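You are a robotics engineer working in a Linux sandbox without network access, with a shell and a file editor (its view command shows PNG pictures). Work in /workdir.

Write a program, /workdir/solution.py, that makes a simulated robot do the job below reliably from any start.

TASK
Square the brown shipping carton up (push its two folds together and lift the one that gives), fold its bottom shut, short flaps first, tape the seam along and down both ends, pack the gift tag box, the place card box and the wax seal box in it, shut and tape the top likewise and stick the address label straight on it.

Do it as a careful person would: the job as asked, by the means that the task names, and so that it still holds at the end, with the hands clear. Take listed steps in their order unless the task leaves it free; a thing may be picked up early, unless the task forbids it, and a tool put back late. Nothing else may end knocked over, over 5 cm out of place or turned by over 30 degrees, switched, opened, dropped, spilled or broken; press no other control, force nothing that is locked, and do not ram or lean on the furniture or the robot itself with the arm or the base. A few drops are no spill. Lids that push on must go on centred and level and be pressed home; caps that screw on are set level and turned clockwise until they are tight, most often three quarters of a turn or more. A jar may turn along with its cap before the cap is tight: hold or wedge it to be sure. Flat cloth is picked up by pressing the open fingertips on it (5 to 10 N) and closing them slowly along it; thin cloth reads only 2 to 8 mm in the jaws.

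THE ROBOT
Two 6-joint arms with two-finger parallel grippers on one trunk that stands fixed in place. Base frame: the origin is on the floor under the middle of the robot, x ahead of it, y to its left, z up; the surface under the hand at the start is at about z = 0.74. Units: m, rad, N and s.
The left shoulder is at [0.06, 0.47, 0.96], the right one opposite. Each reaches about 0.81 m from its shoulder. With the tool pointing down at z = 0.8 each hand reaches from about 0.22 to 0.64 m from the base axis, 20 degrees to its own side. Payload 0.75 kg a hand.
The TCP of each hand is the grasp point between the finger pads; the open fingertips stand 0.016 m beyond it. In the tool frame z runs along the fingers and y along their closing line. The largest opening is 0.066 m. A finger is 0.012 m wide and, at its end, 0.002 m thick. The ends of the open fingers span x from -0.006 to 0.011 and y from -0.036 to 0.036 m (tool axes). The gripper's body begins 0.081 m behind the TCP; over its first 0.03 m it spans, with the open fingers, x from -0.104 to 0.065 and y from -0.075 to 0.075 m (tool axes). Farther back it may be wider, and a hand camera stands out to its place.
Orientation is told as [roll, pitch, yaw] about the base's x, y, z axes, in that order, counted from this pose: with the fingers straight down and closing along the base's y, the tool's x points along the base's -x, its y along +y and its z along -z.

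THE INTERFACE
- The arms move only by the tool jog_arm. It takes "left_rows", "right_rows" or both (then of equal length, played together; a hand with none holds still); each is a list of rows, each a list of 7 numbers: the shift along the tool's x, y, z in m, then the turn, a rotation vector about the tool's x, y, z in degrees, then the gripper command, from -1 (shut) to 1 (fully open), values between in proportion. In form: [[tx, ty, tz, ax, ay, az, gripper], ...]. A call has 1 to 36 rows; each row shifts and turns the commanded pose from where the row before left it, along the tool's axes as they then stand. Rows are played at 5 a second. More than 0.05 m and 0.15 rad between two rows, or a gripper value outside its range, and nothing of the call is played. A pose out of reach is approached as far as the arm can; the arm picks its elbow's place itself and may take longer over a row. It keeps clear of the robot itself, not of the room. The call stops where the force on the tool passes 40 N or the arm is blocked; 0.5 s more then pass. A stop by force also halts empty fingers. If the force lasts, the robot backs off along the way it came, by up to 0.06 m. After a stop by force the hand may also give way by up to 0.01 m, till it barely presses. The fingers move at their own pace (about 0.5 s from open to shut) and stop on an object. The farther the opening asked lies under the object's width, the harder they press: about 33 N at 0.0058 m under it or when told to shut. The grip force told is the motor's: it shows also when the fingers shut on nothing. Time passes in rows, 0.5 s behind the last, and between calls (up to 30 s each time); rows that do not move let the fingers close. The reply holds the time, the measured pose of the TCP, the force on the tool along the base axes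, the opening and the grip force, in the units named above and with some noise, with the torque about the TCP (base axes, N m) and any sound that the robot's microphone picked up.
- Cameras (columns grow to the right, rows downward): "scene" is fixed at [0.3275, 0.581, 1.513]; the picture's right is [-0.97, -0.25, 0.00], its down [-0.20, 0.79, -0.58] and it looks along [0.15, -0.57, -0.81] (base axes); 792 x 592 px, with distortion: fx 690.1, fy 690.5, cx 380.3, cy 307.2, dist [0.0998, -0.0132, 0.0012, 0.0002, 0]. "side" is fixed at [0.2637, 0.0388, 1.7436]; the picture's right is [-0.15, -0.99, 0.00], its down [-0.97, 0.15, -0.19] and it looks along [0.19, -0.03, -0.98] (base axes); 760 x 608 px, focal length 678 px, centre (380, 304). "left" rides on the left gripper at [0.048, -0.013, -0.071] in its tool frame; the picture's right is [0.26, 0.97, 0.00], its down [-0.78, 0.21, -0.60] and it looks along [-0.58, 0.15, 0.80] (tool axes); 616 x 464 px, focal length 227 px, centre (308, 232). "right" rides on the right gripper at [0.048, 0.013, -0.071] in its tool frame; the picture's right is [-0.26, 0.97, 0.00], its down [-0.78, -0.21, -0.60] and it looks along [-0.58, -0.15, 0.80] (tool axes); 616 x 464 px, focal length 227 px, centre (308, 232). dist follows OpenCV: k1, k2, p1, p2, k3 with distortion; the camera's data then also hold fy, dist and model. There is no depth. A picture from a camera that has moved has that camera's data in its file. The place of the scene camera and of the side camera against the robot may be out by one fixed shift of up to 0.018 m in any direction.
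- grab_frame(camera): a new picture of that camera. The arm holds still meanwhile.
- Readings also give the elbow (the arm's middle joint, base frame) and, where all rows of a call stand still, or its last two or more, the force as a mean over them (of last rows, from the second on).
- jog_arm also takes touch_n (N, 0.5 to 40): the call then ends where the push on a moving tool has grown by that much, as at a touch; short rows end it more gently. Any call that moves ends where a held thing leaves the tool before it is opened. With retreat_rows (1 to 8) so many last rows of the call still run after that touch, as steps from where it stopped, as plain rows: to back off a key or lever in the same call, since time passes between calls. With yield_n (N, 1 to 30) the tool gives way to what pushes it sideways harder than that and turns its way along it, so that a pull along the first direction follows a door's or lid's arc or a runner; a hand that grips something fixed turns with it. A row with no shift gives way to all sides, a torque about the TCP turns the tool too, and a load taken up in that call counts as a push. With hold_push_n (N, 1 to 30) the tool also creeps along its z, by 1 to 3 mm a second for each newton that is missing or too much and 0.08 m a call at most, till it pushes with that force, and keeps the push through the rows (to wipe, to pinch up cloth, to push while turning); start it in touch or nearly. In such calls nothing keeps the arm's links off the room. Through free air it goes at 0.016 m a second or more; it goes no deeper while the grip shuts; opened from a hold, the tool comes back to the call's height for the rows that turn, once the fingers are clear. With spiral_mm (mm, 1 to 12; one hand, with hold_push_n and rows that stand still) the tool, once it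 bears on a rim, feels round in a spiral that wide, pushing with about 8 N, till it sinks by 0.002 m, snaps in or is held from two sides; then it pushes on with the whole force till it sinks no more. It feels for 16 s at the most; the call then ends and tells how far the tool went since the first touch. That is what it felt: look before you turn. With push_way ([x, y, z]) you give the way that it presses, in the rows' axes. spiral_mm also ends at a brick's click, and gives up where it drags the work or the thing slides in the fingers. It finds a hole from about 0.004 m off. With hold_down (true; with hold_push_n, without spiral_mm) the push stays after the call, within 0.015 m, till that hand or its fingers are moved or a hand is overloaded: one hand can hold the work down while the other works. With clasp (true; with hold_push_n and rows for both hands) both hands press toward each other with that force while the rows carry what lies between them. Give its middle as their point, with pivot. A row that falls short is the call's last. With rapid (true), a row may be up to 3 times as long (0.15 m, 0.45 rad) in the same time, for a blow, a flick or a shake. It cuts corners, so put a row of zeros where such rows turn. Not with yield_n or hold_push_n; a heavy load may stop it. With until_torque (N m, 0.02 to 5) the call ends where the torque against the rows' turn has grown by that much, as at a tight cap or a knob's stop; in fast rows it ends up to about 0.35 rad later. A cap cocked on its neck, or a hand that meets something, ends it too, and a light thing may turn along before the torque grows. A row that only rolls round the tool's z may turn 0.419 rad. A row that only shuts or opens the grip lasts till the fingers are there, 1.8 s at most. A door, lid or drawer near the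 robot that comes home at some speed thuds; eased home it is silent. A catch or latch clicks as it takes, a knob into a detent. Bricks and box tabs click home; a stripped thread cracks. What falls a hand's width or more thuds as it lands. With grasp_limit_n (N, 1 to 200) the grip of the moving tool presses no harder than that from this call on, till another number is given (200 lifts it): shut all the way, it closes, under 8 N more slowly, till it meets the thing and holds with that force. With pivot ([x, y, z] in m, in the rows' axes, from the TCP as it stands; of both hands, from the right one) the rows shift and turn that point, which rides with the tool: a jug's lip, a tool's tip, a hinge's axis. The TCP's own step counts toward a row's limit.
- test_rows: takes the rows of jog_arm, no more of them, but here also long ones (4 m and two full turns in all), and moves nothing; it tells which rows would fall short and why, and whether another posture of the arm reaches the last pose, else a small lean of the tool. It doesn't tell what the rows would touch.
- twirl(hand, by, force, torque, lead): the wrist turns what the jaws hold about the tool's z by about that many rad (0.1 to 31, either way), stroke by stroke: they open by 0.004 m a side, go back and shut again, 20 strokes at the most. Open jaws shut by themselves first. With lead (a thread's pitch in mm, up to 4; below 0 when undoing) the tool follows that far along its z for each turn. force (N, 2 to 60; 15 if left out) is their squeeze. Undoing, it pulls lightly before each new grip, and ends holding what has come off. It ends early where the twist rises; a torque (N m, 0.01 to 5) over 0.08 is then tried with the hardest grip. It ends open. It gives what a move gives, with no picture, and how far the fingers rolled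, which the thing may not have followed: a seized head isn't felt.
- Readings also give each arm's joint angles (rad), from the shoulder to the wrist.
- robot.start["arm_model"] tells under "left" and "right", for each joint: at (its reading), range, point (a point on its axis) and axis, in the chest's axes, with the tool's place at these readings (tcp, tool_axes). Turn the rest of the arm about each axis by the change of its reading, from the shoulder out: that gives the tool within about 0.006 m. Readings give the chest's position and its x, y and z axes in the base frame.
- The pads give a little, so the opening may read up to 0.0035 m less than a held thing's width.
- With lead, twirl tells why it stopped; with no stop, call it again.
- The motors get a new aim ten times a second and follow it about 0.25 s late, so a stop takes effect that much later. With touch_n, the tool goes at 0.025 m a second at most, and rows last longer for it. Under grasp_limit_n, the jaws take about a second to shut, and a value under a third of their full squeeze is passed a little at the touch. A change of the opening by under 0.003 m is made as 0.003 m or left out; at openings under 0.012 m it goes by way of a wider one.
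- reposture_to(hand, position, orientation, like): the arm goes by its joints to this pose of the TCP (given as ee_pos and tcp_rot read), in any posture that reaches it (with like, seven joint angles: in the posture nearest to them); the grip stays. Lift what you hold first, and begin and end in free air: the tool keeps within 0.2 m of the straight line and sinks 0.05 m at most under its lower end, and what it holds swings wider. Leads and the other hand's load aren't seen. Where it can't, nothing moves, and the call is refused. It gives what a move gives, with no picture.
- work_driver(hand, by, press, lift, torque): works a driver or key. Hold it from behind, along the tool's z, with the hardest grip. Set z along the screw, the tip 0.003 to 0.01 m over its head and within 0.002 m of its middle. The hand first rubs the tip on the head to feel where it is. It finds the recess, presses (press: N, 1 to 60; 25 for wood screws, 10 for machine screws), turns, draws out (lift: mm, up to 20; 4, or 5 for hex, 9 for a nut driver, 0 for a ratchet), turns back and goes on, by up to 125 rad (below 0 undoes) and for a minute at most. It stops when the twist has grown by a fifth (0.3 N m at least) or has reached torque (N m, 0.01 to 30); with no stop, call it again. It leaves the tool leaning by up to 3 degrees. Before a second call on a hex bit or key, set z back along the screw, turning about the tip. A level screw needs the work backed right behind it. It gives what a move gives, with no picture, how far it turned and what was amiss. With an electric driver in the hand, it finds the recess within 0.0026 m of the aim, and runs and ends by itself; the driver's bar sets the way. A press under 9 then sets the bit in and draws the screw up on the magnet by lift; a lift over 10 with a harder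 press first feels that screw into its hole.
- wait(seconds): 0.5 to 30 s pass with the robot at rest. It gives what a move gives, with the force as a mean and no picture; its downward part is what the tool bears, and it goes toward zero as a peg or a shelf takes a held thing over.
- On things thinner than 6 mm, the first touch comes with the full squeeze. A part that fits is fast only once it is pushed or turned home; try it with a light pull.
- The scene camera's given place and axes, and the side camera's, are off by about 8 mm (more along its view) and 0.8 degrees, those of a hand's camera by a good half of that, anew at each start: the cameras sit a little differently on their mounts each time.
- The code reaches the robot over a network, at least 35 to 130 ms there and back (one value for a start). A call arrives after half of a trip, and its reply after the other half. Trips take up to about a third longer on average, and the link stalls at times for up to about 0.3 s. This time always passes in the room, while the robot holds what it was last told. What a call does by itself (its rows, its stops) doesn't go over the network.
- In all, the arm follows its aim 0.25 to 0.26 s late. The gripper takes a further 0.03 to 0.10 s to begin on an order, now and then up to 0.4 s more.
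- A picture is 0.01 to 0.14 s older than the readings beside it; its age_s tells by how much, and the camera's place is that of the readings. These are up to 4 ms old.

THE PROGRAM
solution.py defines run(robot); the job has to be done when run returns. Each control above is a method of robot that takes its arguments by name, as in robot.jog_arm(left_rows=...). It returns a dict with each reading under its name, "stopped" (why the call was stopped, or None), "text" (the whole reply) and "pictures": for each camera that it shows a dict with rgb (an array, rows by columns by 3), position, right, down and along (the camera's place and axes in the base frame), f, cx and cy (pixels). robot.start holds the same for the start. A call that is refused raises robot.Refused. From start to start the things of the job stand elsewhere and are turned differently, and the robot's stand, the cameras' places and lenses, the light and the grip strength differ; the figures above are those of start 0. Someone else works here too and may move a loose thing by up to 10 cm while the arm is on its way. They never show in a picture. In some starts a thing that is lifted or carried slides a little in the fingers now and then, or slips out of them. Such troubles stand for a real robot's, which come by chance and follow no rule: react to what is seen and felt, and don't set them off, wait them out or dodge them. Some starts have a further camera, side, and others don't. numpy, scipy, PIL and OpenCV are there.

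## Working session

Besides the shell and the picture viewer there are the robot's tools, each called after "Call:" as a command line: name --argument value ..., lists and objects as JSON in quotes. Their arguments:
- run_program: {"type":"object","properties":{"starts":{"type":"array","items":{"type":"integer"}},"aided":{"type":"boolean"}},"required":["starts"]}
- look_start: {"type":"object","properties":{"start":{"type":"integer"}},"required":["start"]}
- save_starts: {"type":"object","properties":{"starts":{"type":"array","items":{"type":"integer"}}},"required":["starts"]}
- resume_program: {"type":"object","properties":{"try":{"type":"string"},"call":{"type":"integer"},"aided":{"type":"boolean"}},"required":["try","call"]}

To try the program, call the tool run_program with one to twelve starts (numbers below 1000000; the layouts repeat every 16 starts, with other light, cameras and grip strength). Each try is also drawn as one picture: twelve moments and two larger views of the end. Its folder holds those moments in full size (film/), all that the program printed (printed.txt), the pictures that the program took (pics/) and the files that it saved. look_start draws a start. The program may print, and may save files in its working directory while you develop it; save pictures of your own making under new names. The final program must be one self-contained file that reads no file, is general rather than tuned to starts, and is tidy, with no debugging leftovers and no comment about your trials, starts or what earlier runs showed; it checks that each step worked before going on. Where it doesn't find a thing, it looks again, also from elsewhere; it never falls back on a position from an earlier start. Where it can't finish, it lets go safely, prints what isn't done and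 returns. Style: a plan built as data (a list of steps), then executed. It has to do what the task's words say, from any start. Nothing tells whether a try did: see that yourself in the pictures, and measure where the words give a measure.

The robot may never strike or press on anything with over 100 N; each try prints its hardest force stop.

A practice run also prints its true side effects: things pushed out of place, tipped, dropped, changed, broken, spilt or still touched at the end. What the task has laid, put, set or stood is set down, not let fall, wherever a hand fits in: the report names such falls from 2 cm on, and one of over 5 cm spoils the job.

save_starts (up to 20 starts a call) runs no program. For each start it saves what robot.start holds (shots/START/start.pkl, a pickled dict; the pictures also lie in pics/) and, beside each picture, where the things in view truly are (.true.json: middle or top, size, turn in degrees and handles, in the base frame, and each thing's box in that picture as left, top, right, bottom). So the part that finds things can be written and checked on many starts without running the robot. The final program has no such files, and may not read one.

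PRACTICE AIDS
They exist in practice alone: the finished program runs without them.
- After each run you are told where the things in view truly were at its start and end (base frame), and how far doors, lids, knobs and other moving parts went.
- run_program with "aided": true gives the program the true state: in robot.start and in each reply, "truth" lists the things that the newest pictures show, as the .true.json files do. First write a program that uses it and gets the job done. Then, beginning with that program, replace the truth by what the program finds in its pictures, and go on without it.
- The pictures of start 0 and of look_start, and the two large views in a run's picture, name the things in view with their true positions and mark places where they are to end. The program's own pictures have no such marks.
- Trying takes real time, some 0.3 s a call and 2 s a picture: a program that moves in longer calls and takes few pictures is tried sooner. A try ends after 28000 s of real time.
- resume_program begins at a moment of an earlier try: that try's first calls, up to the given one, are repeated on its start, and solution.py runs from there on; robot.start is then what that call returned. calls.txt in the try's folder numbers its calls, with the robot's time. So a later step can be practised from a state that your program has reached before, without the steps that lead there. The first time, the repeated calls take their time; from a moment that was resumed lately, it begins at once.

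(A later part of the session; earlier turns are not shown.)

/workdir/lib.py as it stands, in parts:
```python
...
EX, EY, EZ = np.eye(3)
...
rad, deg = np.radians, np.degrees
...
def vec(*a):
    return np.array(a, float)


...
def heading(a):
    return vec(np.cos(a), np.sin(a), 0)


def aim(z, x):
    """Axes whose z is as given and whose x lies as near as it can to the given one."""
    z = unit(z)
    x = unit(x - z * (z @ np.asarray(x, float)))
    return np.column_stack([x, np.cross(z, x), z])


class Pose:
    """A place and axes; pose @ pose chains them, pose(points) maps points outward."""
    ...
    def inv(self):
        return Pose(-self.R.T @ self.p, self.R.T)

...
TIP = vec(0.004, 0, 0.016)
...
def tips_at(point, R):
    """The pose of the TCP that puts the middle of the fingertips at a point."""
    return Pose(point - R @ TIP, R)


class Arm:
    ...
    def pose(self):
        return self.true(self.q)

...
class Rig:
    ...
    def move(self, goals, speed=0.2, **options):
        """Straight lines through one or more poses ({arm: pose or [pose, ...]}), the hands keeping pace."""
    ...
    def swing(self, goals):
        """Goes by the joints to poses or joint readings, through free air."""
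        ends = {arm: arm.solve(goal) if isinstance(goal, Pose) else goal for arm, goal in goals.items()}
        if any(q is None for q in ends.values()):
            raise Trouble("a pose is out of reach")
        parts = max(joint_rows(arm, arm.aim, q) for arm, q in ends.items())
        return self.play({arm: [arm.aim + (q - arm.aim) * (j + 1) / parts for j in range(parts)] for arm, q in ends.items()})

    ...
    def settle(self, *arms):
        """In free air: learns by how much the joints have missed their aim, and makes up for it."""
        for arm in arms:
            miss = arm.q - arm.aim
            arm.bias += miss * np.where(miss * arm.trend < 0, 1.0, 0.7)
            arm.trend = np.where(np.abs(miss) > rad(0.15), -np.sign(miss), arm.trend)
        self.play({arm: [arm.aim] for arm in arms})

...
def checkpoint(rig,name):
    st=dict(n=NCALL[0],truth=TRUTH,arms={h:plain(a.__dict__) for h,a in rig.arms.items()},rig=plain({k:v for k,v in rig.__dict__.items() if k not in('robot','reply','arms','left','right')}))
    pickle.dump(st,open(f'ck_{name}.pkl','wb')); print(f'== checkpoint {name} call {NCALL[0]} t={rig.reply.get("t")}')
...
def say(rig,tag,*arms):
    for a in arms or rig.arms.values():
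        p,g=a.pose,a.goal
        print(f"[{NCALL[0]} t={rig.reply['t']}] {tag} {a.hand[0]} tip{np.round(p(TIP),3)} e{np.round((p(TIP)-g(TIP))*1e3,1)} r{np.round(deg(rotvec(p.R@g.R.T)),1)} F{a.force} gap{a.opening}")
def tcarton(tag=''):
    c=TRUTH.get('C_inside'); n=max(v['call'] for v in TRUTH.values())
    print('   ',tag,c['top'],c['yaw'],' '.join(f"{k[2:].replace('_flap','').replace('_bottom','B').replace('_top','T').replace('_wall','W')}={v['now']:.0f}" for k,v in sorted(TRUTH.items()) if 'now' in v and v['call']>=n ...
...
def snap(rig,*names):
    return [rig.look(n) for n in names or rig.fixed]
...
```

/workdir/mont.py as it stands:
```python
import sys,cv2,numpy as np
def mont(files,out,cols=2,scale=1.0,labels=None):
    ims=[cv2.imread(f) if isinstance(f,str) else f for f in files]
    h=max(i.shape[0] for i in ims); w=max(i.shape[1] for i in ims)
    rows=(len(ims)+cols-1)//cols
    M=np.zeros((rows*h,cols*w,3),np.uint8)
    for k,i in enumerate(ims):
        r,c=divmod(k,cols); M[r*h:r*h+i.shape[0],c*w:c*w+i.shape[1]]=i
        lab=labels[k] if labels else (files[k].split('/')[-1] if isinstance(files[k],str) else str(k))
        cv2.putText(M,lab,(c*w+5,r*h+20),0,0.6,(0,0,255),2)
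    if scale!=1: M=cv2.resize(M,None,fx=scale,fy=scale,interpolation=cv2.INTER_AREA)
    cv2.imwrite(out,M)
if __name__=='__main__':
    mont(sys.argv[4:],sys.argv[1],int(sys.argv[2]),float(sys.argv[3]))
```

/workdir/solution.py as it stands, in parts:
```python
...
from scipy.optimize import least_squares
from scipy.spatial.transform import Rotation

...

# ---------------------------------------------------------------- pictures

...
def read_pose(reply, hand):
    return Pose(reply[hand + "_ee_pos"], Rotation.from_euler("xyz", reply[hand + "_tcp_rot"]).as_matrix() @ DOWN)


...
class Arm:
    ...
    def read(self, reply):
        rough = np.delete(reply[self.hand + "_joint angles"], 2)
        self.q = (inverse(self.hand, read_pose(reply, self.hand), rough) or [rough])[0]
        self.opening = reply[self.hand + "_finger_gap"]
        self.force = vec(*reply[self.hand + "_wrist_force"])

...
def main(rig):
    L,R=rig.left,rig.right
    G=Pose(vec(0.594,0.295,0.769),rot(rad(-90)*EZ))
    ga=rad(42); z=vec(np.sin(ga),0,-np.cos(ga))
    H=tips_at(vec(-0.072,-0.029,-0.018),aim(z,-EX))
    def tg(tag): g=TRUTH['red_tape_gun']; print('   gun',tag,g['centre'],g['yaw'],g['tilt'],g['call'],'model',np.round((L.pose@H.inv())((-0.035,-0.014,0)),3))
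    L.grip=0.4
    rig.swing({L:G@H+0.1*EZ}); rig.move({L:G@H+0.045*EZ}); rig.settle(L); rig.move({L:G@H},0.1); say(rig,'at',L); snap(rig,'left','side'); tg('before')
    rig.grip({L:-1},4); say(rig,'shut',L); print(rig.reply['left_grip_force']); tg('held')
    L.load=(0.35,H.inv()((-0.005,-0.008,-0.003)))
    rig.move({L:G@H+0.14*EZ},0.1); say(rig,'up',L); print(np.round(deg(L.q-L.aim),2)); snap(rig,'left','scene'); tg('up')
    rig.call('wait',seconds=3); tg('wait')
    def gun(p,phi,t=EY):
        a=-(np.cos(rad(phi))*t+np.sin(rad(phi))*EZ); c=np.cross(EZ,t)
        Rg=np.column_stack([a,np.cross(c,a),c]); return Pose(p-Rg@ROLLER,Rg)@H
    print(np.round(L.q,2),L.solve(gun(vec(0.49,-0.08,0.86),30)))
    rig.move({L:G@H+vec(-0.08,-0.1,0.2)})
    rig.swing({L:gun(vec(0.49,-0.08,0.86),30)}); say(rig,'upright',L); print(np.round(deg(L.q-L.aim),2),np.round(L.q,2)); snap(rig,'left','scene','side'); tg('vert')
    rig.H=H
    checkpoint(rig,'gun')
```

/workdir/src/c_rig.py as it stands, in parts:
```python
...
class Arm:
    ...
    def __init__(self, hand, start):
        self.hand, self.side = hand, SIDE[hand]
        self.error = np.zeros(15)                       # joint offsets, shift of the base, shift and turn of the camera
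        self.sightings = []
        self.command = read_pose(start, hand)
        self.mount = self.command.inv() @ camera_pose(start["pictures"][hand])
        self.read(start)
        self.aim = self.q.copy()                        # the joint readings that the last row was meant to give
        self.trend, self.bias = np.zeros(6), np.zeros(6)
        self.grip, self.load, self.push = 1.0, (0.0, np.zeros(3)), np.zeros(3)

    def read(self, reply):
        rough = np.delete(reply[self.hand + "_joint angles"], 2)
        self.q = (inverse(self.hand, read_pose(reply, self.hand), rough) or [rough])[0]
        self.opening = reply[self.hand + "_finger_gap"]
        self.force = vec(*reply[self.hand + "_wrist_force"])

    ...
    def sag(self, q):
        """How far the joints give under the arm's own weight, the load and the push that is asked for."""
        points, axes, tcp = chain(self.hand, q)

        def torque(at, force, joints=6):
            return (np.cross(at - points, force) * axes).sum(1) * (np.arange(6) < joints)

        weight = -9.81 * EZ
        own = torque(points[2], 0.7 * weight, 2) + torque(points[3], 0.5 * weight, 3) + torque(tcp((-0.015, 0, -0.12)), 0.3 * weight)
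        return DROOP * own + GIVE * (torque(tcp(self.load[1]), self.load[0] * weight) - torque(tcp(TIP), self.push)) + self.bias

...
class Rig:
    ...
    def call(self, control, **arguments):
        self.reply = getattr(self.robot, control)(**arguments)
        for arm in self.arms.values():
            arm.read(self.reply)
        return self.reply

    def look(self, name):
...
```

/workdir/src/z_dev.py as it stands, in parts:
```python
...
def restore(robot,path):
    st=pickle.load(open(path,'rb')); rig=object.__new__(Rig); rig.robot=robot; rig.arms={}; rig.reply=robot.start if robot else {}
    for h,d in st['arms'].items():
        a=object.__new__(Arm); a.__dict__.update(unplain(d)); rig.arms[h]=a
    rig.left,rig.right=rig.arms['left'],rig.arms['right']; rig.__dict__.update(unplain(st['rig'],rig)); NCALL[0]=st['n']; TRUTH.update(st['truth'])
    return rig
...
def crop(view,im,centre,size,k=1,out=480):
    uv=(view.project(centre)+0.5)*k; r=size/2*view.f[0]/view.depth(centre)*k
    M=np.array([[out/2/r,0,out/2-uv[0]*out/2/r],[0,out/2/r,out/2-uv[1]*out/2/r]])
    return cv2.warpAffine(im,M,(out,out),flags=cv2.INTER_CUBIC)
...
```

Call:
resume_program --try "017_start15" --call 28 --aided true

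```text
start 15: the program ran to its end; ended at 52 s after 16 calls; force stops 0; side effects: order gun is still touched; order gun does not stay where it was left; picture: runs/025_start15/film.png
truly, at the start (base frame, m): brown shipping carton middle [0.482, 0.034, 0.742], turned -87.0 degrees; gift tag box middle [0.605, -0.354, 0.764], turned -165.0 degrees; brown shipping carton inside top [0.443, 0.032, 0.818], turned -87.0 degrees; place card box middle [0.462, -0.381, 0.763], turned -165.0 degrees; wax seal box middle [0.513, -0.29, 0.766], turned -165.0 degrees; address label middle [0.383, 0.266, 0.815], turned -103.0 degrees; brown shipping carton left bottom flap middle [0.401, 0.06, 0.748], turned to 0.0 degrees (shut 90.0, open 0.0); brown shipping carton front bottom flap middle [0.399, 0.029, 0.742], turned to 0.0 degrees (shut 90.0, open 0.0); brown shipping carton left wall middle [0.481, 0.064, 0.748], turned to 2.0 degrees (shut 90.0, open 0.0); label feeder middle [0.427, 0.256, 0.777], turned -103.0 degrees; brown shipping carton back bottom flap middle [0.406, -0.12, 0.751], turned to 0.0 degrees (shut 90.0, open 0.0); brown shipping carton left top flap middle [0.561, 0.068, 0.748], turned to 0.0 degrees (shut 90.0, open 0.0); brown shipping carton front top flap middle [0.566, 0.038, 0.742], turned to 0.0 degrees (shut 90.0, open 0.0); brown shipping carton back wall middle [0.49, -0.116, 0.751], turned to 178.0 degrees (shut 90.0, open 0.0); brown shipping carton back top flap middle [0.574, -0.112, 0.751], turned to 0.0 degrees (shut 90.0, open 0.0); red tape gun middle [0.58, 0.33, 0.769], turned -90.0 degrees
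truly, at the end (base frame, m): brown shipping carton middle [0.482, 0.034, 0.742], turned -87.0 degrees; gift tag box middle [0.605, -0.354, 0.764], turned -165.0 degrees; brown shipping carton inside top [0.443, 0.032, 0.818], turned -87.0 degrees; place card box middle [0.462, -0.381, 0.763], turned -165.0 degrees; wax seal box middle [0.513, -0.29, 0.766], turned -165.0 degrees; address label middle [0.383, 0.266, 0.815], turned -103.0 degrees; red tape gun middle [0.486, 0.016, 0.968], turned -92.0 degrees; brown shipping carton left wall middle [0.481, 0.064, 0.748], turned to 2.0 degrees (shut 90.0, open 0.0); brown shipping carton left top flap middle [0.561, 0.068, 0.748], turned to 0.0 degrees (shut 90.0, open 0.0); brown shipping carton left bottom flap middle [0.401, 0.06, 0.748], turned to 0.0 degrees (shut 90.0, open 0.0); brown shipping carton front top flap middle [0.566, 0.038, 0.742], turned to 0.0 degrees (shut 90.0, open 0.0); brown shipping carton front bottom flap middle [0.399, 0.029, 0.742], turned to 0.0 degrees (shut 90.0, open 0.0); label feeder middle [0.427, 0.256, 0.777], turned -103.0 degrees; brown shipping carton back wall middle [0.49, -0.116, 0.751], turned to 178.0 degrees (shut 90.0, open 0.0); brown shipping carton back top flap middle [0.574, -0.112, 0.751], turned to 0.0 degrees (shut 90.0, open 0.0); brown shipping carton back bottom flap middle [0.406, -0.12, 0.751], turned to 0.0 degrees (shut 90.0, open 0.0)
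truly, parts that move: brown shipping carton left bottom flap turns from 90 (shut) to 0 (open) degrees: 0 at the start, 0 to 0 on the way, 0 at the end; brown shipping carton front bottom flap turns from 90 (shut) to 0 (open) degrees: 0 at the start, 0 to 0 on the way, 0 at the end; brown shipping carton left wall turns from 90 (shut) to 0 (open) degrees: 2 at the start, 2 to 2 on the way, 2 at the end; brown shipping carton back bottom flap turns from 90 (shut) to 0 (open) degrees: 0 at the start, 0 to 0 on the way, 0 at the end; brown shipping carton left top flap turns from 90 (shut) to 0 (open) degrees: 0 at the start, 0 to 0 on the way, 0 at the end; brown shipping carton front top flap turns from 90 (shut) to 0 (open) degrees: 0 at the start, 0 to 0 on the way, 0 at the end; brown shipping carton back wall turns from 90 (shut) to 0 (open) degrees: 178 at the start, 178 to 178 on the way, 178 at the end; brown shipping carton back top flap turns from 90 (shut) to 0 (open) degrees: 0 at the start, 0 to 0 on the way, 0 at the end
```

```bash
cd /workdir; ./last | cut -c1-170; d=$(ls -d runs/* | tail -1); python3 mont.py v/a.png 3 0.65 $d/im/*left.png $d/im/*scene.png $(ls $d/im/*side.png | tail -1)
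```

```text
## runs/025_start15
[32 t=38.6] at l tip[0.568 0.369 0.754] e[2.8 1.6 2.6] r[ 0.2 -0.1  0.2] F[-9.7 -0.6  7.3] gap0.0459
   gun before [0.58, 0.331, 0.77] -91.0 1 34 model [0.583 0.332 0.772]
[35 t=40.6] shut l tip[0.569 0.369 0.754] e[3.8 1.6 2.5] r[ 0.2 -0.2  0.2] F[-10.5  -0.1   6.8] gap0.0217
32.9
   gun held [0.582, 0.331, 0.77] -91.0 1 35 model [0.584 0.332 0.771]
[36 t=42.7] up l tip[0.565 0.369 0.887] e[ 0.1  1.7 -4.3] r[0.2 0.7 0.3] F[  1.    0.1 -11.5] gap0.0217
[-0.13  0.56 -0.22 -0.21  0.06  0.42]
   gun up [0.579, 0.331, 0.902] -90.0 1 38 model [0.581 0.332 0.904]
   gun wait [0.579, 0.331, 0.904] -90.0 1 39 model [0.581 0.332 0.906]
[-0.08  0.64  1.31  0.77  1.35 -1.87] [ 0.79    0.3471  1.8455  0.4403 -0.2992 -2.3328]
[41 t=51.3] upright l tip[0.506 0.056 0.973] e[-1.9 -2.6 -3.1] r[ 0.6  0.  -0.6] F[ 1.4 -0.4  0.5] gap0.0217
[ 0.23  0.3  -0.12 -0.25  0.29 -0.31] [ 0.79  0.35  1.84  0.44 -0.29 -2.34]
   gun vert [0.486, 0.016, 0.968] -92.0 89 44 model [0.488 0.017 0.967]
== checkpoint gun call 44 t=51.3
033_left.png 034_side.png 037_left.png 038_scene.png 042_left.png 043_scene.png 044_side.png 
```

View /workdir/v/a.png

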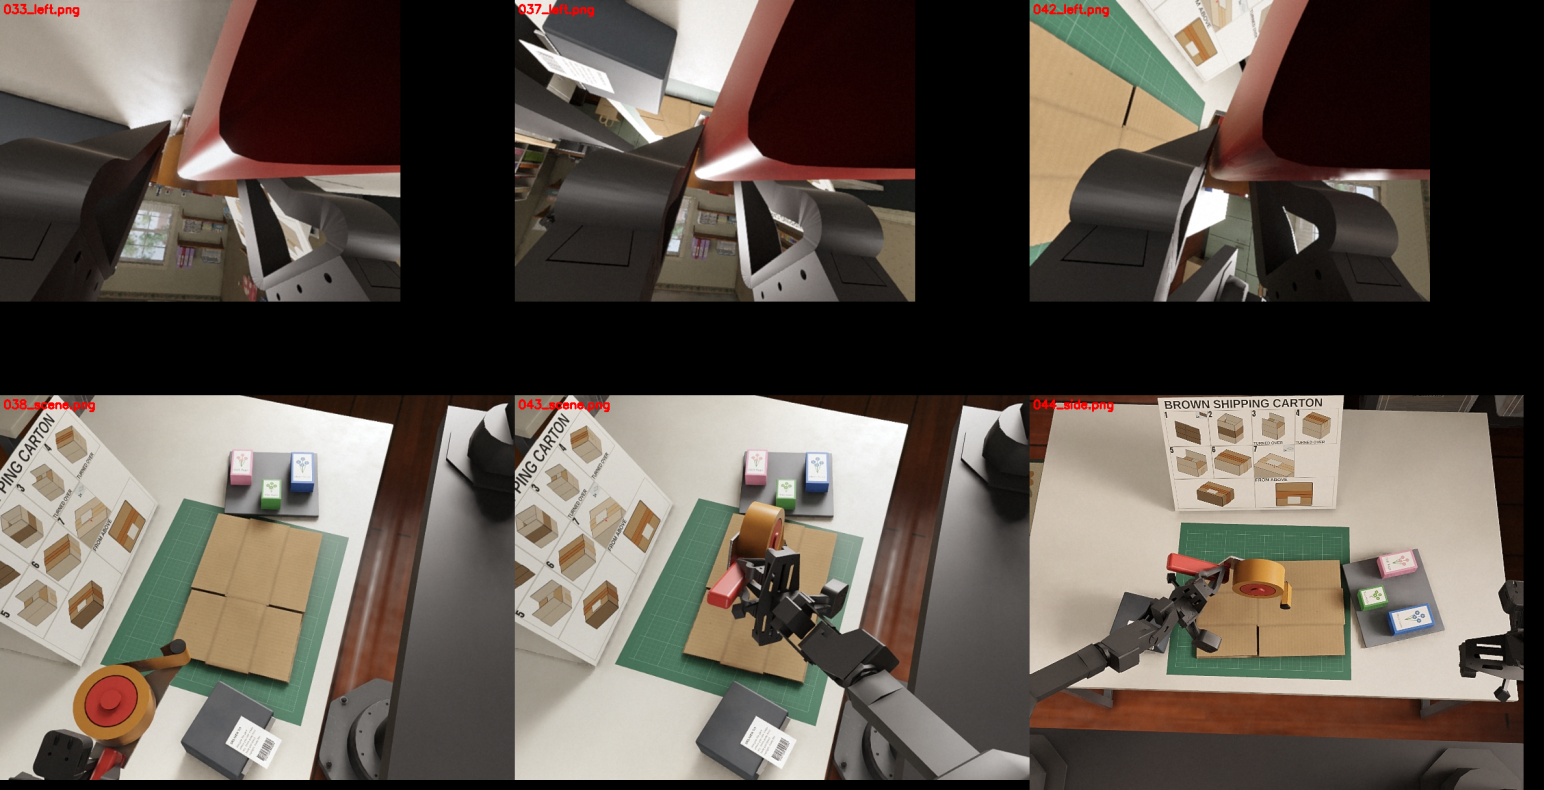

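```bash
cd /workdir
cat > e.py <<'E'
RESUME='/workdir/runs/025_start15/ck_gun.pkl'
ROLLER=vec(0.106,-0.060,0)
def main(rig):
    L,R=rig.left,rig.right; H=rig.H+vec(0,0,0.0025)
    def tg(tag): g=TRUTH['red_tape_gun']; print('   gun',tag,g['centre'],g['yaw'],g['tilt'],g['call'],'model',np.round((L.pose@H.inv())((-0.035,-0.014,0)),3),'roller',np.round((L.pose@H.inv())(ROLLER),4),'q',np.round(L.q,2),rig.reply['left_wrist_torque'])
    def gun(p,phi,t=EY):
        a=-(np.cos(rad(phi))*t+np.sin(rad(phi))*EZ); c=np.cross(EZ,t)
        Rg=np.column_stack([a,np.cross(c,a),c]); return Pose(p-Rg@ROLLER,Rg)@H
    R.grip=-1
    RR=aim(heading(rad(25))*np.cos(rad(42))-EZ*np.sin(rad(42)),-EZ)
    p=vec(0.41,-0.16,0.752)
    rig.swing({R:tips_at(p+0.08*EZ,RR)}); rig.move({R:tips_at(p+0.005*EZ,RR)}); R.push=-10*EZ; rig.move({R:tips_at(p-0.002*EZ,RR)},0.05); say(rig,'hold',R)
    L.load=(0.4,L.load[1])
    z=0.748+0.0125
    rig.move({L:gun(vec(0.49,-0.1,z+0.02),30)},0.1); rig.settle(L); say(rig,'over',L); snap(rig,'right'); tg('over')
    rig.move({L:gun(vec(0.49,-0.1,z-0.006),30)},0.03); say(rig,'down',L); snap(rig,'right'); tg('down')
    for y in (-0.08,-0.05,0.0,0.06):
        rig.move({L:gun(vec(0.49,y,z-0.006),30)},0.04); say(rig,f'y{y}',L); snap(rig,'right'); tg('')
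    snap(rig,'side','scene'); tcarton()
    checkpoint(rig,'laid')
    print([k for k in TRUTH])
E
./mk e.py
```

```text
(no output)
```

Call:
resume_program --try "025_start15" --call 44 --aided true

```text
start 15: the program ran to its end; ended at 70 s after 18 calls; force stops 0; side effects: order back bottom is still touched; order gun is still touched; picture: runs/026_start15/film.png
truly, at the start (base frame, m): brown shipping carton middle [0.482, 0.034, 0.742], turned -87.0 degrees; gift tag box middle [0.605, -0.354, 0.764], turned -165.0 degrees; brown shipping carton inside top [0.443, 0.032, 0.818], turned -87.0 degrees; place card box middle [0.462, -0.381, 0.763], turned -165.0 degrees; wax seal box middle [0.513, -0.29, 0.766], turned -165.0 degrees; address label middle [0.383, 0.266, 0.815], turned -103.0 degrees; brown shipping carton left bottom flap middle [0.401, 0.06, 0.748], turned to 0.0 degrees (shut 90.0, open 0.0); brown shipping carton front bottom flap middle [0.399, 0.029, 0.742], turned to 0.0 degrees (shut 90.0, open 0.0); brown shipping carton left wall middle [0.481, 0.064, 0.748], turned to 2.0 degrees (shut 90.0, open 0.0); label feeder middle [0.427, 0.256, 0.777], turned -103.0 degrees; brown shipping carton back bottom flap middle [0.406, -0.12, 0.751], turned to 0.0 degrees (shut 90.0, open 0.0); brown shipping carton left top flap middle [0.561, 0.068, 0.748], turned to 0.0 degrees (shut 90.0, open 0.0); brown shipping carton front top flap middle [0.566, 0.038, 0.742], turned to 0.0 degrees (shut 90.0, open 0.0); brown shipping carton back wall middle [0.49, -0.116, 0.751], turned to 178.0 degrees (shut 90.0, open 0.0); brown shipping carton back top flap middle [0.574, -0.112, 0.751], turned to 0.0 degrees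 (shut 90.0, open 0.0); red tape gun middle [0.58, 0.33, 0.769], turned -90.0 degrees
truly, at the end (base frame, m): brown shipping carton middle [0.482, 0.034, 0.745], turned -87.0 degrees; gift tag box middle [0.605, -0.354, 0.764], turned -165.0 degrees; brown shipping carton inside top [0.443, 0.029, 0.822], turned -87.0 degrees; place card box middle [0.462, -0.381, 0.763], turned -165.0 degrees; wax seal box middle [0.513, -0.29, 0.766], turned -165.0 degrees; address label middle [0.383, 0.266, 0.815], turned -103.0 degrees; brown shipping carton right bottom flap middle [0.411, -0.15, 0.742], turned to -0.0 degrees (shut 90.0, open 0.0); brown shipping carton back bottom flap middle [0.406, -0.121, 0.749], turned to 0.4 degrees (shut 90.0, open 0.0); red tape gun middle [0.488, 0.155, 0.876], turned -91.0 degrees; brown shipping carton back wall middle [0.49, -0.116, 0.749], turned to 178.0 degrees (shut 90.0, open 0.0); label feeder middle [0.427, 0.256, 0.777], turned -103.0 degrees; brown shipping carton back top flap middle [0.574, -0.112, 0.749], turned to 0.0 degrees (shut 90.0, open 0.0); brown shipping carton left wall middle [0.481, 0.063, 0.753], turned to 2.0 degrees (shut 90.0, open 0.0); brown shipping carton front bottom flap middle [0.399, 0.029, 0.745], turned to 0.0 degrees (shut 90.0, open 0.0); brown shipping carton left top flap middle [0.561, 0.067, 0.753], turned to 0.0 degrees (shut 90.0, open 0.0); brown shipping carton left bottom flap middle [0.401, 0.059, 0.753], turned to 0.0 degrees (shut 90.0, open 0.0)
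truly, parts that move: brown shipping carton left bottom flap turns from 90 (shut) to 0 (open) degrees: 0 at the start, 0 to 0 on the way, 0 at the end; brown shipping carton front bottom flap turns from 90 (shut) to 0 (open) degrees: 0 at the start, 0 to 0 on the way, 0 at the end; brown shipping carton left wall turns from 90 (shut) to 0 (open) degrees: 2 at the start, 2 to 2 on the way, 2 at the end; brown shipping carton back bottom flap turns from 90 (shut) to 0 (open) degrees: 0 at the start, 0 to 0.5 on the way, 0.4 at the end; brown shipping carton left top flap turns from 90 (shut) to 0 (open) degrees: 0 at the start, 0 to 0 on the way, 0 at the end; brown shipping carton front top flap turns from 90 (shut) to 0 (open) degrees: 0 at the start, 0 to 0 on the way, 0 at the end; brown shipping carton back wall turns from 90 (shut) to 0 (open) degrees: 178 at the start, 178 to 178 on the way, 178 at the end; brown shipping carton back top flap turns from 90 (shut) to 0 (open) degrees: 0 at the start, 0 to 0 on the way, 0 at the end
```

```bash
cd /workdir; ./last | cut -c1-230; d=$(ls -d runs/* | tail -1); python3 mont.py v/a.png 3 0.8 $d/im/*right.png $d/im/*scene.png $(ls $d/im/*side.png | tail -1)
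```

```text
## runs/026_start15
[47 t=57.3] hold r tip[ 0.414 -0.157  0.754] e[3.5 3.  4.3] r[ 0.4 -0.9  0.1] F[-1.8 -2.8 15.5] gap0.0
[49 t=59.7] over l tip[0.506 0.038 0.896] e[ 0.8 -0.2 -0.2] r[-0.3  0.1  0.1] F[-7.   6.  -0.1] gap0.0217
   gun over [0.486, -0.003, 0.892] -91.0 89 50 model [ 0.491 -0.001  0.891] roller [ 0.4909 -0.1009  0.7811] q [ 0.83  0.55  1.83  0.36 -0.49 -2.21] [0.27, 0.0, 0.04]
[51 t=61.5] down l tip[0.507 0.037 0.878] e[ 1.5 -1.4  7.3] r[-2.3  0.8  0.7] F[-5.1  6.2  4.1] gap0.0217
   gun down [0.488, -0.004, 0.875] -91.0 89 52 model [ 0.492 -0.003  0.874] roller [ 0.4917 -0.1061  0.7676] q [ 0.83  0.6   1.82  0.32 -0.54 -2.14] [-0.07, 0.24, -0.02]
[53 t=62.9] y-0.08 l tip[0.506 0.055 0.877] e[ 0.5 -3.4  6.5] r[-2.8  0.8  0.8] F[ 7.7 -7.7 -7.1] gap0.0217
   gun  [0.487, 0.014, 0.875] -91.0 88 54 model [0.491 0.015 0.873] roller [ 0.4908 -0.0891  0.7681] q [ 0.8   0.58  1.89  0.25 -0.58 -2.08] [-0.2, 0.16, 0.04]
[55 t=64.5] y-0.05 l tip[0.506 0.085 0.877] e[ 0.3 -3.4  6.7] r[-3.1  0.9  0.8] F[ 7.  -7.3 -7.5] gap0.0217
   gun  [0.487, 0.044, 0.876] -91.0 88 56 model [0.491 0.045 0.874] roller [ 0.4907 -0.0598  0.7692] q [ 0.74  0.54  1.98  0.15 -0.62 -2.  ] [-0.21, 0.08, 0.02]
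[57 t=66.7] y0.0 l tip[0.506 0.135 0.877] e[ 0.8 -3.5  6.9] r[-3.1  0.9  1. ] F[ 6.8 -6.3 -6.9] gap0.0217
   gun  [0.487, 0.094, 0.876] -91.0 88 58 model [0.491 0.095 0.874] roller [ 0.4916 -0.0097  0.7692] q [ 0.64  0.48  2.11 -0.01 -0.69 -1.9 ] [-0.21, 0.11, 0.08]
[59 t=69.1] y0.06 l tip[0.507 0.197 0.878] e[ 1.8 -2.1  7.3] r[-2.8  0.6  0.7] F[ 7.5 -4.6 -6.9] gap0.0217
   gun  [0.488, 0.155, 0.876] -91.0 89 60 model [0.492 0.157 0.874] roller [0.4925 0.0523 0.7688] q [ 0.48  0.42  2.24 -0.23 -0.77 -1.8 ] [-0.22, 0.08, 0.11]
     [0.443, 0.029, 0.822] -87.0 backB=0 backT=0 backW=178 frontB=0 leftB=0 leftT=0 leftW=2 rightB=-0
== checkpoint laid call 62 t=69.1
['C', 'gift_tag_box', 'C_inside', 'place_card_box', 'wax_seal_box', 'address_label', 'red_tape_gun', 'C_left_wall', 'C_left_top_flap', 'C_left_bottom_flap', 'C_front_top_flap', 'C_front_bottom_flap', 'label_feeder', 'C_back_wall',
050_right.png 052_right.png 054_right.png 056_right.png 058_right.png 060_right.png 061_side.png 062_scene.png 
```

View /workdir/v/a.png

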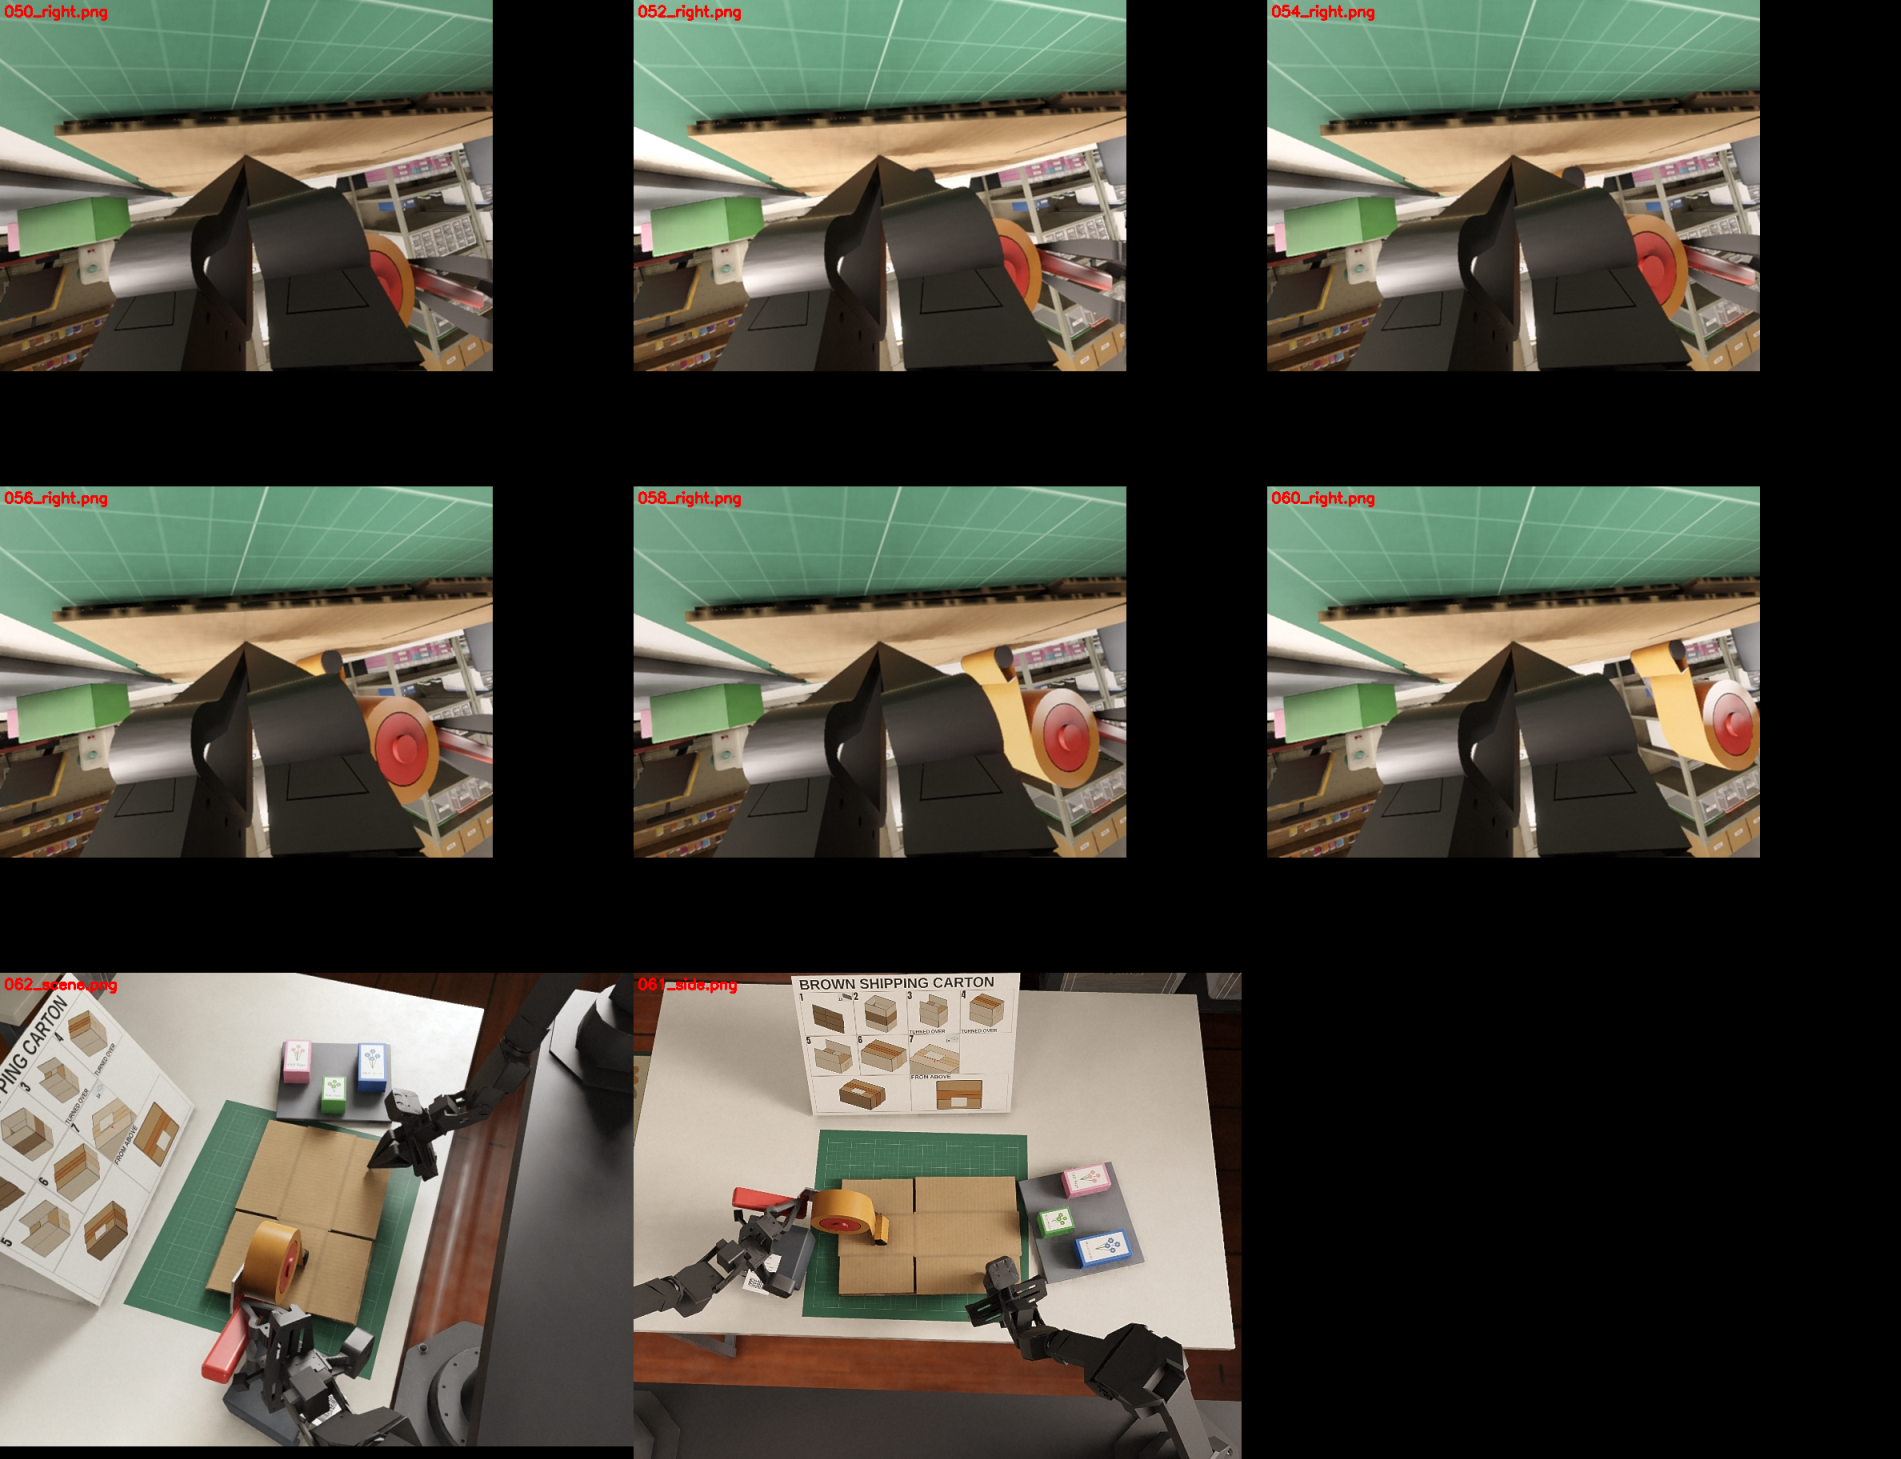

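```bash
cd /workdir; python3 - <<'E'
import re
s=open('src/c_rig.py').read()
s=s.replace("self.grip, self.load, self.push = 1.0, (0.0, np.zeros(3)), np.zeros(3)","self.grip, self.load, self.push, self.point = 1.0, (0.0, np.zeros(3)), np.zeros(3), TIP")
s=s.replace("torque(tcp(TIP), self.push)","torque(tcp(self.point), self.push)")
open('src/c_rig.py','w').write(s)
s=open('src/z_dev.py').read()
s=s.replace("a=object.__new__(Arm); a.__dict__","a=object.__new__(Arm); a.point=TIP; a.__dict__")
s+='''
SHOTS=[]
def shot(rig,name,centre,size=0.2,tag='',out=380,flip=False):
    v=rig.look(name); im=crop(v,np.ascontiguousarray(v.rgb[...,::-1]),np.asarray(centre,float),size,1,out)
    if flip: im=np.ascontiguousarray(im[::-1,::-1])
    cv2.putText(im,f'{NCALL[0]} {tag}',(4,16),0,0.5,(0,0,255),2); SHOTS.append(im)
    S=SHOTS+[np.zeros_like(im)]*(-len(SHOTS)%4); cv2.imwrite('shots.png',np.vstack([np.hstack(S[i:i+4]) for i in range(0,len(S),4)])); return v
'''
open('src/z_dev.py','w').write(s)
E
cat > last <<'E'
#!/bin/bash
cd /workdir; for d in $(ls -d runs/* | tail -${1:-1}); do echo "## $d"; cut -c1-${W:-200} $d/out.txt; cp $d/shots.png v/s.png 2>/dev/null; done
E
cat > e.py <<'E'
RESUME='/workdir/runs/025_start15/ck_gun.pkl'
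ROLLER=vec(0.106,-0.060,0)
def main(rig):
    L,R=rig.left,rig.right; H=rig.H+vec(0,0,0.0025)
    def roller(): return (L.pose@H.inv())(ROLLER)
    def tg(tag): g=TRUTH['red_tape_gun']; print('   gun',tag,np.round((np.array(g['centre'])-(L.pose@H.inv())((-0.035,-0.014,0)))*1e3),g['yaw'],g['tilt'],'roller',np.round(roller(),4),'q',np.round(L.q,2),rig.reply['left_wrist_torque'])
    def gun(p,phi,t=EY):
        a=-(np.cos(rad(phi))*t+np.sin(rad(phi))*EZ); c=np.cross(EZ,t)
        Rg=np.column_stack([a,np.cross(c,a),c]); return Pose(p-Rg@ROLLER,Rg)@H
    R.grip=-1
    RR=aim(heading(rad(5))*np.cos(rad(42))-EZ*np.sin(rad(42)),-EZ)
    p=vec(0.39,-0.07,0.752)
    rig.swing({R:tips_at(p+0.08*EZ,RR)}); rig.move({R:tips_at(p+0.005*EZ,RR)}); R.push=-10*EZ; rig.move({R:tips_at(p-0.002*EZ,RR)},0.05); say(rig,'hold',R)
    L.load=(0.4,L.load[1]); L.point=H.inv()(ROLLER)
    z=0.754+0.0125
    for phi,y0,F in ((70,0.0,8),):
        rig.move({L:gun(vec(0.49,y0,z+0.03),phi)},0.15); rig.settle(L); say(rig,'over',L); shot(rig,'right',roller(),0.15,'over',flip=True); tg('over')
        rig.move({L:gun(vec(0.49,y0,z),phi)},0.05); L.push=-F*EZ
        rig.move({L:gun(vec(0.49,y0,z-0.003),phi)},0.01); rig.call('wait',seconds=1.5); say(rig,'down',L); shot(rig,'right',roller(),0.15,'down',flip=True); tg('down')
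        for y in (0.015,0.04,0.08):
            rig.move({L:gun(vec(0.49,y0+y,z-0.003),phi)},0.03); say(rig,f'y{y}',L); shot(rig,'right',roller(),0.2,flip=True); tg('')
        checkpoint(rig,'laid')
        L.push=0*EZ; rig.move({L:gun(vec(0.49,y0+y+0.02,z+0.04),phi)},0.05); say(rig,'lifted',L); shot(rig,'right',roller(),0.25,flip=True); tg('')
        shot(rig,'side',roller(),0.3);shot(rig,'scene',roller(),0.3); tcarton()
    print([k for k in TRUTH if not k.startswith('C')])
E
./mk e.py
```

```text
(no output)
```

Call:
resume_program --try "025_start15" --call 44 --aided true

```text
start 15: the program ran to its end; ended at 58 s after 3 calls; force stops 0; side effects: order back bottom is still touched; order gun is still touched; order gun does not stay where it was left; picture: runs/027_start15/film.png
truly, at the start (base frame, m): brown shipping carton middle [0.482, 0.034, 0.742], turned -87.0 degrees; gift tag box middle [0.605, -0.354, 0.764], turned -165.0 degrees; brown shipping carton inside top [0.443, 0.032, 0.818], turned -87.0 degrees; place card box middle [0.462, -0.381, 0.763], turned -165.0 degrees; wax seal box middle [0.513, -0.29, 0.766], turned -165.0 degrees; address label middle [0.383, 0.266, 0.815], turned -103.0 degrees; brown shipping carton left bottom flap middle [0.401, 0.06, 0.748], turned to 0.0 degrees (shut 90.0, open 0.0); brown shipping carton front bottom flap middle [0.399, 0.029, 0.742], turned to 0.0 degrees (shut 90.0, open 0.0); brown shipping carton left wall middle [0.481, 0.064, 0.748], turned to 2.0 degrees (shut 90.0, open 0.0); label feeder middle [0.427, 0.256, 0.777], turned -103.0 degrees; brown shipping carton back bottom flap middle [0.406, -0.12, 0.751], turned to 0.0 degrees (shut 90.0, open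 0.0); brown shipping carton left top flap middle [0.561, 0.068, 0.748], turned to 0.0 degrees (shut 90.0, open 0.0); brown shipping carton front top flap middle [0.566, 0.038, 0.742], turned to 0.0 degrees (shut 90.0, open 0.0); brown shipping carton back wall middle [0.49, -0.116, 0.751], turned to 178.0 degrees (shut 90.0, open 0.0); brown shipping carton back top flap middle [0.574, -0.112, 0.751], turned to 0.0 degrees (shut 90.0, open 0.0); red tape gun middle [0.58, 0.33, 0.769], turned -90.0 degrees
truly, at the end (base frame, m): brown shipping carton middle [0.482, 0.034, 0.742], turned -87.0 degrees; gift tag box middle [0.605, -0.354, 0.764], turned -165.0 degrees; brown shipping carton inside top [0.443, 0.032, 0.818], turned -87.0 degrees; place card box middle [0.462, -0.381, 0.763], turned -165.0 degrees; wax seal box middle [0.513, -0.29, 0.766], turned -165.0 degrees; address label middle [0.383, 0.266, 0.815], turned -103.0 degrees; brown shipping carton back bottom flap middle [0.406, -0.12, 0.75], turned to 0.6 degrees (shut 90.0, open 0.0); red tape gun middle [0.485, 0.016, 0.966], turned -92.0 degrees; brown shipping carton right bottom flap middle [0.411, -0.15, 0.744], turned to -0.1 degrees (shut 90.0, open 0.0); brown shipping carton front bottom flap middle [0.399, 0.029, 0.742], turned to 0.0 degrees (shut 90.0, open 0.0); brown shipping carton back wall middle [0.49, -0.116, 0.751], turned to 178.0 degrees (shut 90.0, open 0.0); brown shipping carton left bottom flap middle [0.401, 0.06, 0.748], turned to 0.0 degrees (shut 90.0, open 0.0); brown shipping carton left wall middle [0.481, 0.064, 0.748], turned to 2.0 degrees (shut 90.0, open 0.0); brown shipping carton back top flap middle [0.574, -0.112, 0.751], turned to 0.0 degrees (shut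 90.0, open 0.0); brown shipping carton front top flap middle [0.566, 0.038, 0.742], turned to 0.0 degrees (shut 90.0, open 0.0); brown shipping carton left top flap middle [0.561, 0.068, 0.748], turned to 0.0 degrees (shut 90.0, open 0.0)
truly, parts that move: brown shipping carton left bottom flap turns from 90 (shut) to 0 (open) degrees: 0 at the start, 0 to 0 on the way, 0 at the end; brown shipping carton front bottom flap turns from 90 (shut) to 0 (open) degrees: 0 at the start, 0 to 0 on the way, 0 at the end; brown shipping carton left wall turns from 90 (shut) to 0 (open) degrees: 2 at the start, 2 to 2 on the way, 2 at the end; brown shipping carton back bottom flap turns from 90 (shut) to 0 (open) degrees: 0 at the start, 0 to 0.6 on the way, 0.6 at the end; brown shipping carton left top flap turns from 90 (shut) to 0 (open) degrees: 0 at the start, 0 to 0 on the way, 0 at the end; brown shipping carton front top flap turns from 90 (shut) to 0 (open) degrees: 0 at the start, 0 to 0 on the way, 0 at the end; brown shipping carton back wall turns from 90 (shut) to 0 (open) degrees: 178 at the start, 178 to 178 on the way, 178 at the end; brown shipping carton back top flap turns from 90 (shut) to 0 (open) degrees: 0 at the start, 0 to 0 on the way, 0 at the end
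```

```bash
cd /workdir; ./last
```

```text
## runs/027_start15
[47 t=57.7] hold r tip[ 0.392 -0.064  0.757] e[2.3 5.6 7. ] r[ 0.7 -0.9  0.5] F[-1.4 -4.3 16.2] gap0.0
Traceback (most recent call last):
  File "solution.py", line 795, in run
    try: main(rig)
         ~~~~^^^^^
  File "solution.py", line 837, in main
    rig.move({L:gun(vec(0.49,y0,z+0.03),phi)},0.15); rig.settle(L); say(rig,'over',L); shot(rig,'right',roller(),0.15,'over',flip=True); tg('over')
    ~~~~~~~~^^^^^^^^^^^^^^^^^^^^^^^^^^^^^^^^^^^^^^^
  File "solution.py", line 481, in move
    return self.follow(paths, **options)
           ~~~~~~~~~~~^^^^^^^^^^^^^^^^^^
  File "solution.py", line 461, in follow
    raise Trouble(f"the {arm.hand} hand can't reach {np.round(pose.p, 3)}")
<run_path>.Trouble: the left hand can't reach [0.493 0.058 0.98 ]
```

View /workdir/v/s.png

```text
The path /workdir/v/s.png does not exist. Please provide a valid path.
```

```bash
cd /workdir; cat > dry.py <<'E'
# kinematic dry run of solution.py (RESUME runs only): arms reach their aim exactly
import sys,os,io
os.makedirs('/tmp/dry',exist_ok=True)
ns={}; exec(compile(open('/workdir/solution.py').read(),'solution.py','exec'),ns); os.chdir('/tmp/dry')
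np=ns['np']; import pickle
START=pickle.load(open('/workdir/shots/15/start.pkl','rb'))
class Fake:
    start=START; Refused=Exception; t=0
    def rep(s,pics={}):
        r=dict(stopped=None,text='',t=round(s.t,1),pictures=pics)
        for h,a in rig.arms.items():
            p=ns['forward'](h,a.aim); r[h+'_ee_pos']=p.p; r[h+'_tcp_rot']=ns['Rotation'].from_matrix(p.R@ns['DOWN']).as_euler('xyz')
            r[h+'_joint angles']=np.insert(a.aim,2,0); r[h+'_finger_gap']=0.02; r[h+'_wrist_force']=[0,0,0]; r[h+'_wrist_torque']=[0,0,0]; r[h+'_grip_force']=0
        return r
    def jog_arm(s,**k): s.t+=0.6+0.2*len(k.get('left_rows') or k.get('right_rows')); return s.rep()
    def wait(s,seconds): s.t+=seconds; return s.rep()
    def reposture_to(s,**k): return s.rep()
    def grab_frame(s,camera): return s.rep({camera:START['pictures'][camera]})
rig=ns['restore'](Fake(),ns['RESUME']); rig.reply=rig.robot.rep()
out=sys.stdout
if '-v' not in sys.argv: sys.stdout=io.StringIO()
try: ns['main'](rig); print('dry ok, t=',rig.robot.t,file=out)
except Exception:
    import traceback; print(''.join(traceback.format_exc().splitlines(True)[3:])[-900:],file=out)
E
sed -i 's/rig.move({L:gun(vec(0.49,y0,z+0.03),phi)},0.15)/rig.swing({L:gun(vec(0.49,y0,z+0.08),phi)}); rig.move({L:gun(vec(0.49,y0,z+0.03),phi)},0.15)/; s/(70,0.0,8)/(70,0.02,8)/; s/p=vec(0.39,-0.07,0.752)/p=vec(0.39,-0.04,0.752)/' e.py; ./mk e.py; python3 dry.py -v | cut -c1-170
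```

```text
[44 t=5.8] hold r tip[ 0.39 -0.04  0.75] e[0. 0. 0.] r[-0. -0.  0.] F[0. 0. 0.] gap0.02
[44 t=9.8] over l tip[0.505 0.052 0.974] e[-0.  0. -0.] r[-0.  0.  0.] F[0. 0. 0.] gap0.02
   gun over [-4. -9. 23.] -92.0 89 roller [0.49   0.02   0.7965] q [ 0.92  0.43  1.48 -0.85  0.64 -1.5 ] [0, 0, 0]
[44 t=13.5] down l tip[0.505 0.052 0.941] e[-0. -0.  0.] r[-0. -0.  0.] F[0. 0. 0.] gap0.02
   gun down [-4. -9. 56.] -92.0 89 roller [0.49   0.02   0.7635] q [ 0.92  0.47  1.53 -0.96  0.58 -1.37] [0, 0, 0]
[44 t=14.7] y0.015 l tip[0.506 0.067 0.941] e[ 0. -0.  0.] r[-0. -0.  0.] F[0. 0. 0.] gap0.02
   gun  [ -4. -24.  56.] -92.0 89 roller [0.49   0.035  0.7635] q [ 0.9   0.44  1.59 -0.98  0.55 -1.35] [0, 0, 0]
[44 t=16.3] y0.04 l tip[0.505 0.092 0.941] e[-0.  0. -0.] r[ 0.  0. -0.] F[0. 0. 0.] gap0.02
   gun  [ -4. -49.  56.] -92.0 89 roller [0.49   0.06   0.7635] q [ 0.86  0.38  1.68 -1.02  0.51 -1.32] [0, 0, 0]
[44 t=18.3] y0.08 l tip[0.506 0.132 0.941] e[ 0. -0.  0.] r[-0.  0.  0.] F[0. 0. 0.] gap0.02
   gun  [ -4. -89.  56.] -92.0 89 roller [0.49   0.1    0.7635] q [ 0.8   0.29  1.82 -1.09  0.43 -1.28] [0, 0, 0]
== checkpoint laid call 44 t=18.3
[44 t=19.9] lifted l tip[0.506 0.152 0.984] e[ 0. -0.  0.] r[-0. -0.  0.] F[0. 0. 0.] gap0.02
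   gun  [  -4. -109.   13.] -92.0 89 roller [0.49   0.12   0.8065] q [ 0.76  0.19  1.82 -0.88  0.47 -1.53] [0, 0, 0]
     [0.443, 0.032, 0.818] -87.0 backB=0 backT=0 backW=178 frontB=0 frontT=0 leftB=0 leftT=0 leftW=2
['gift_tag_box', 'place_card_box', 'wax_seal_box', 'address_label', 'label_feeder', 'red_tape_gun', 'order_board', 'carton_leaflet']
dry ok, t= 19.900000000000002
```

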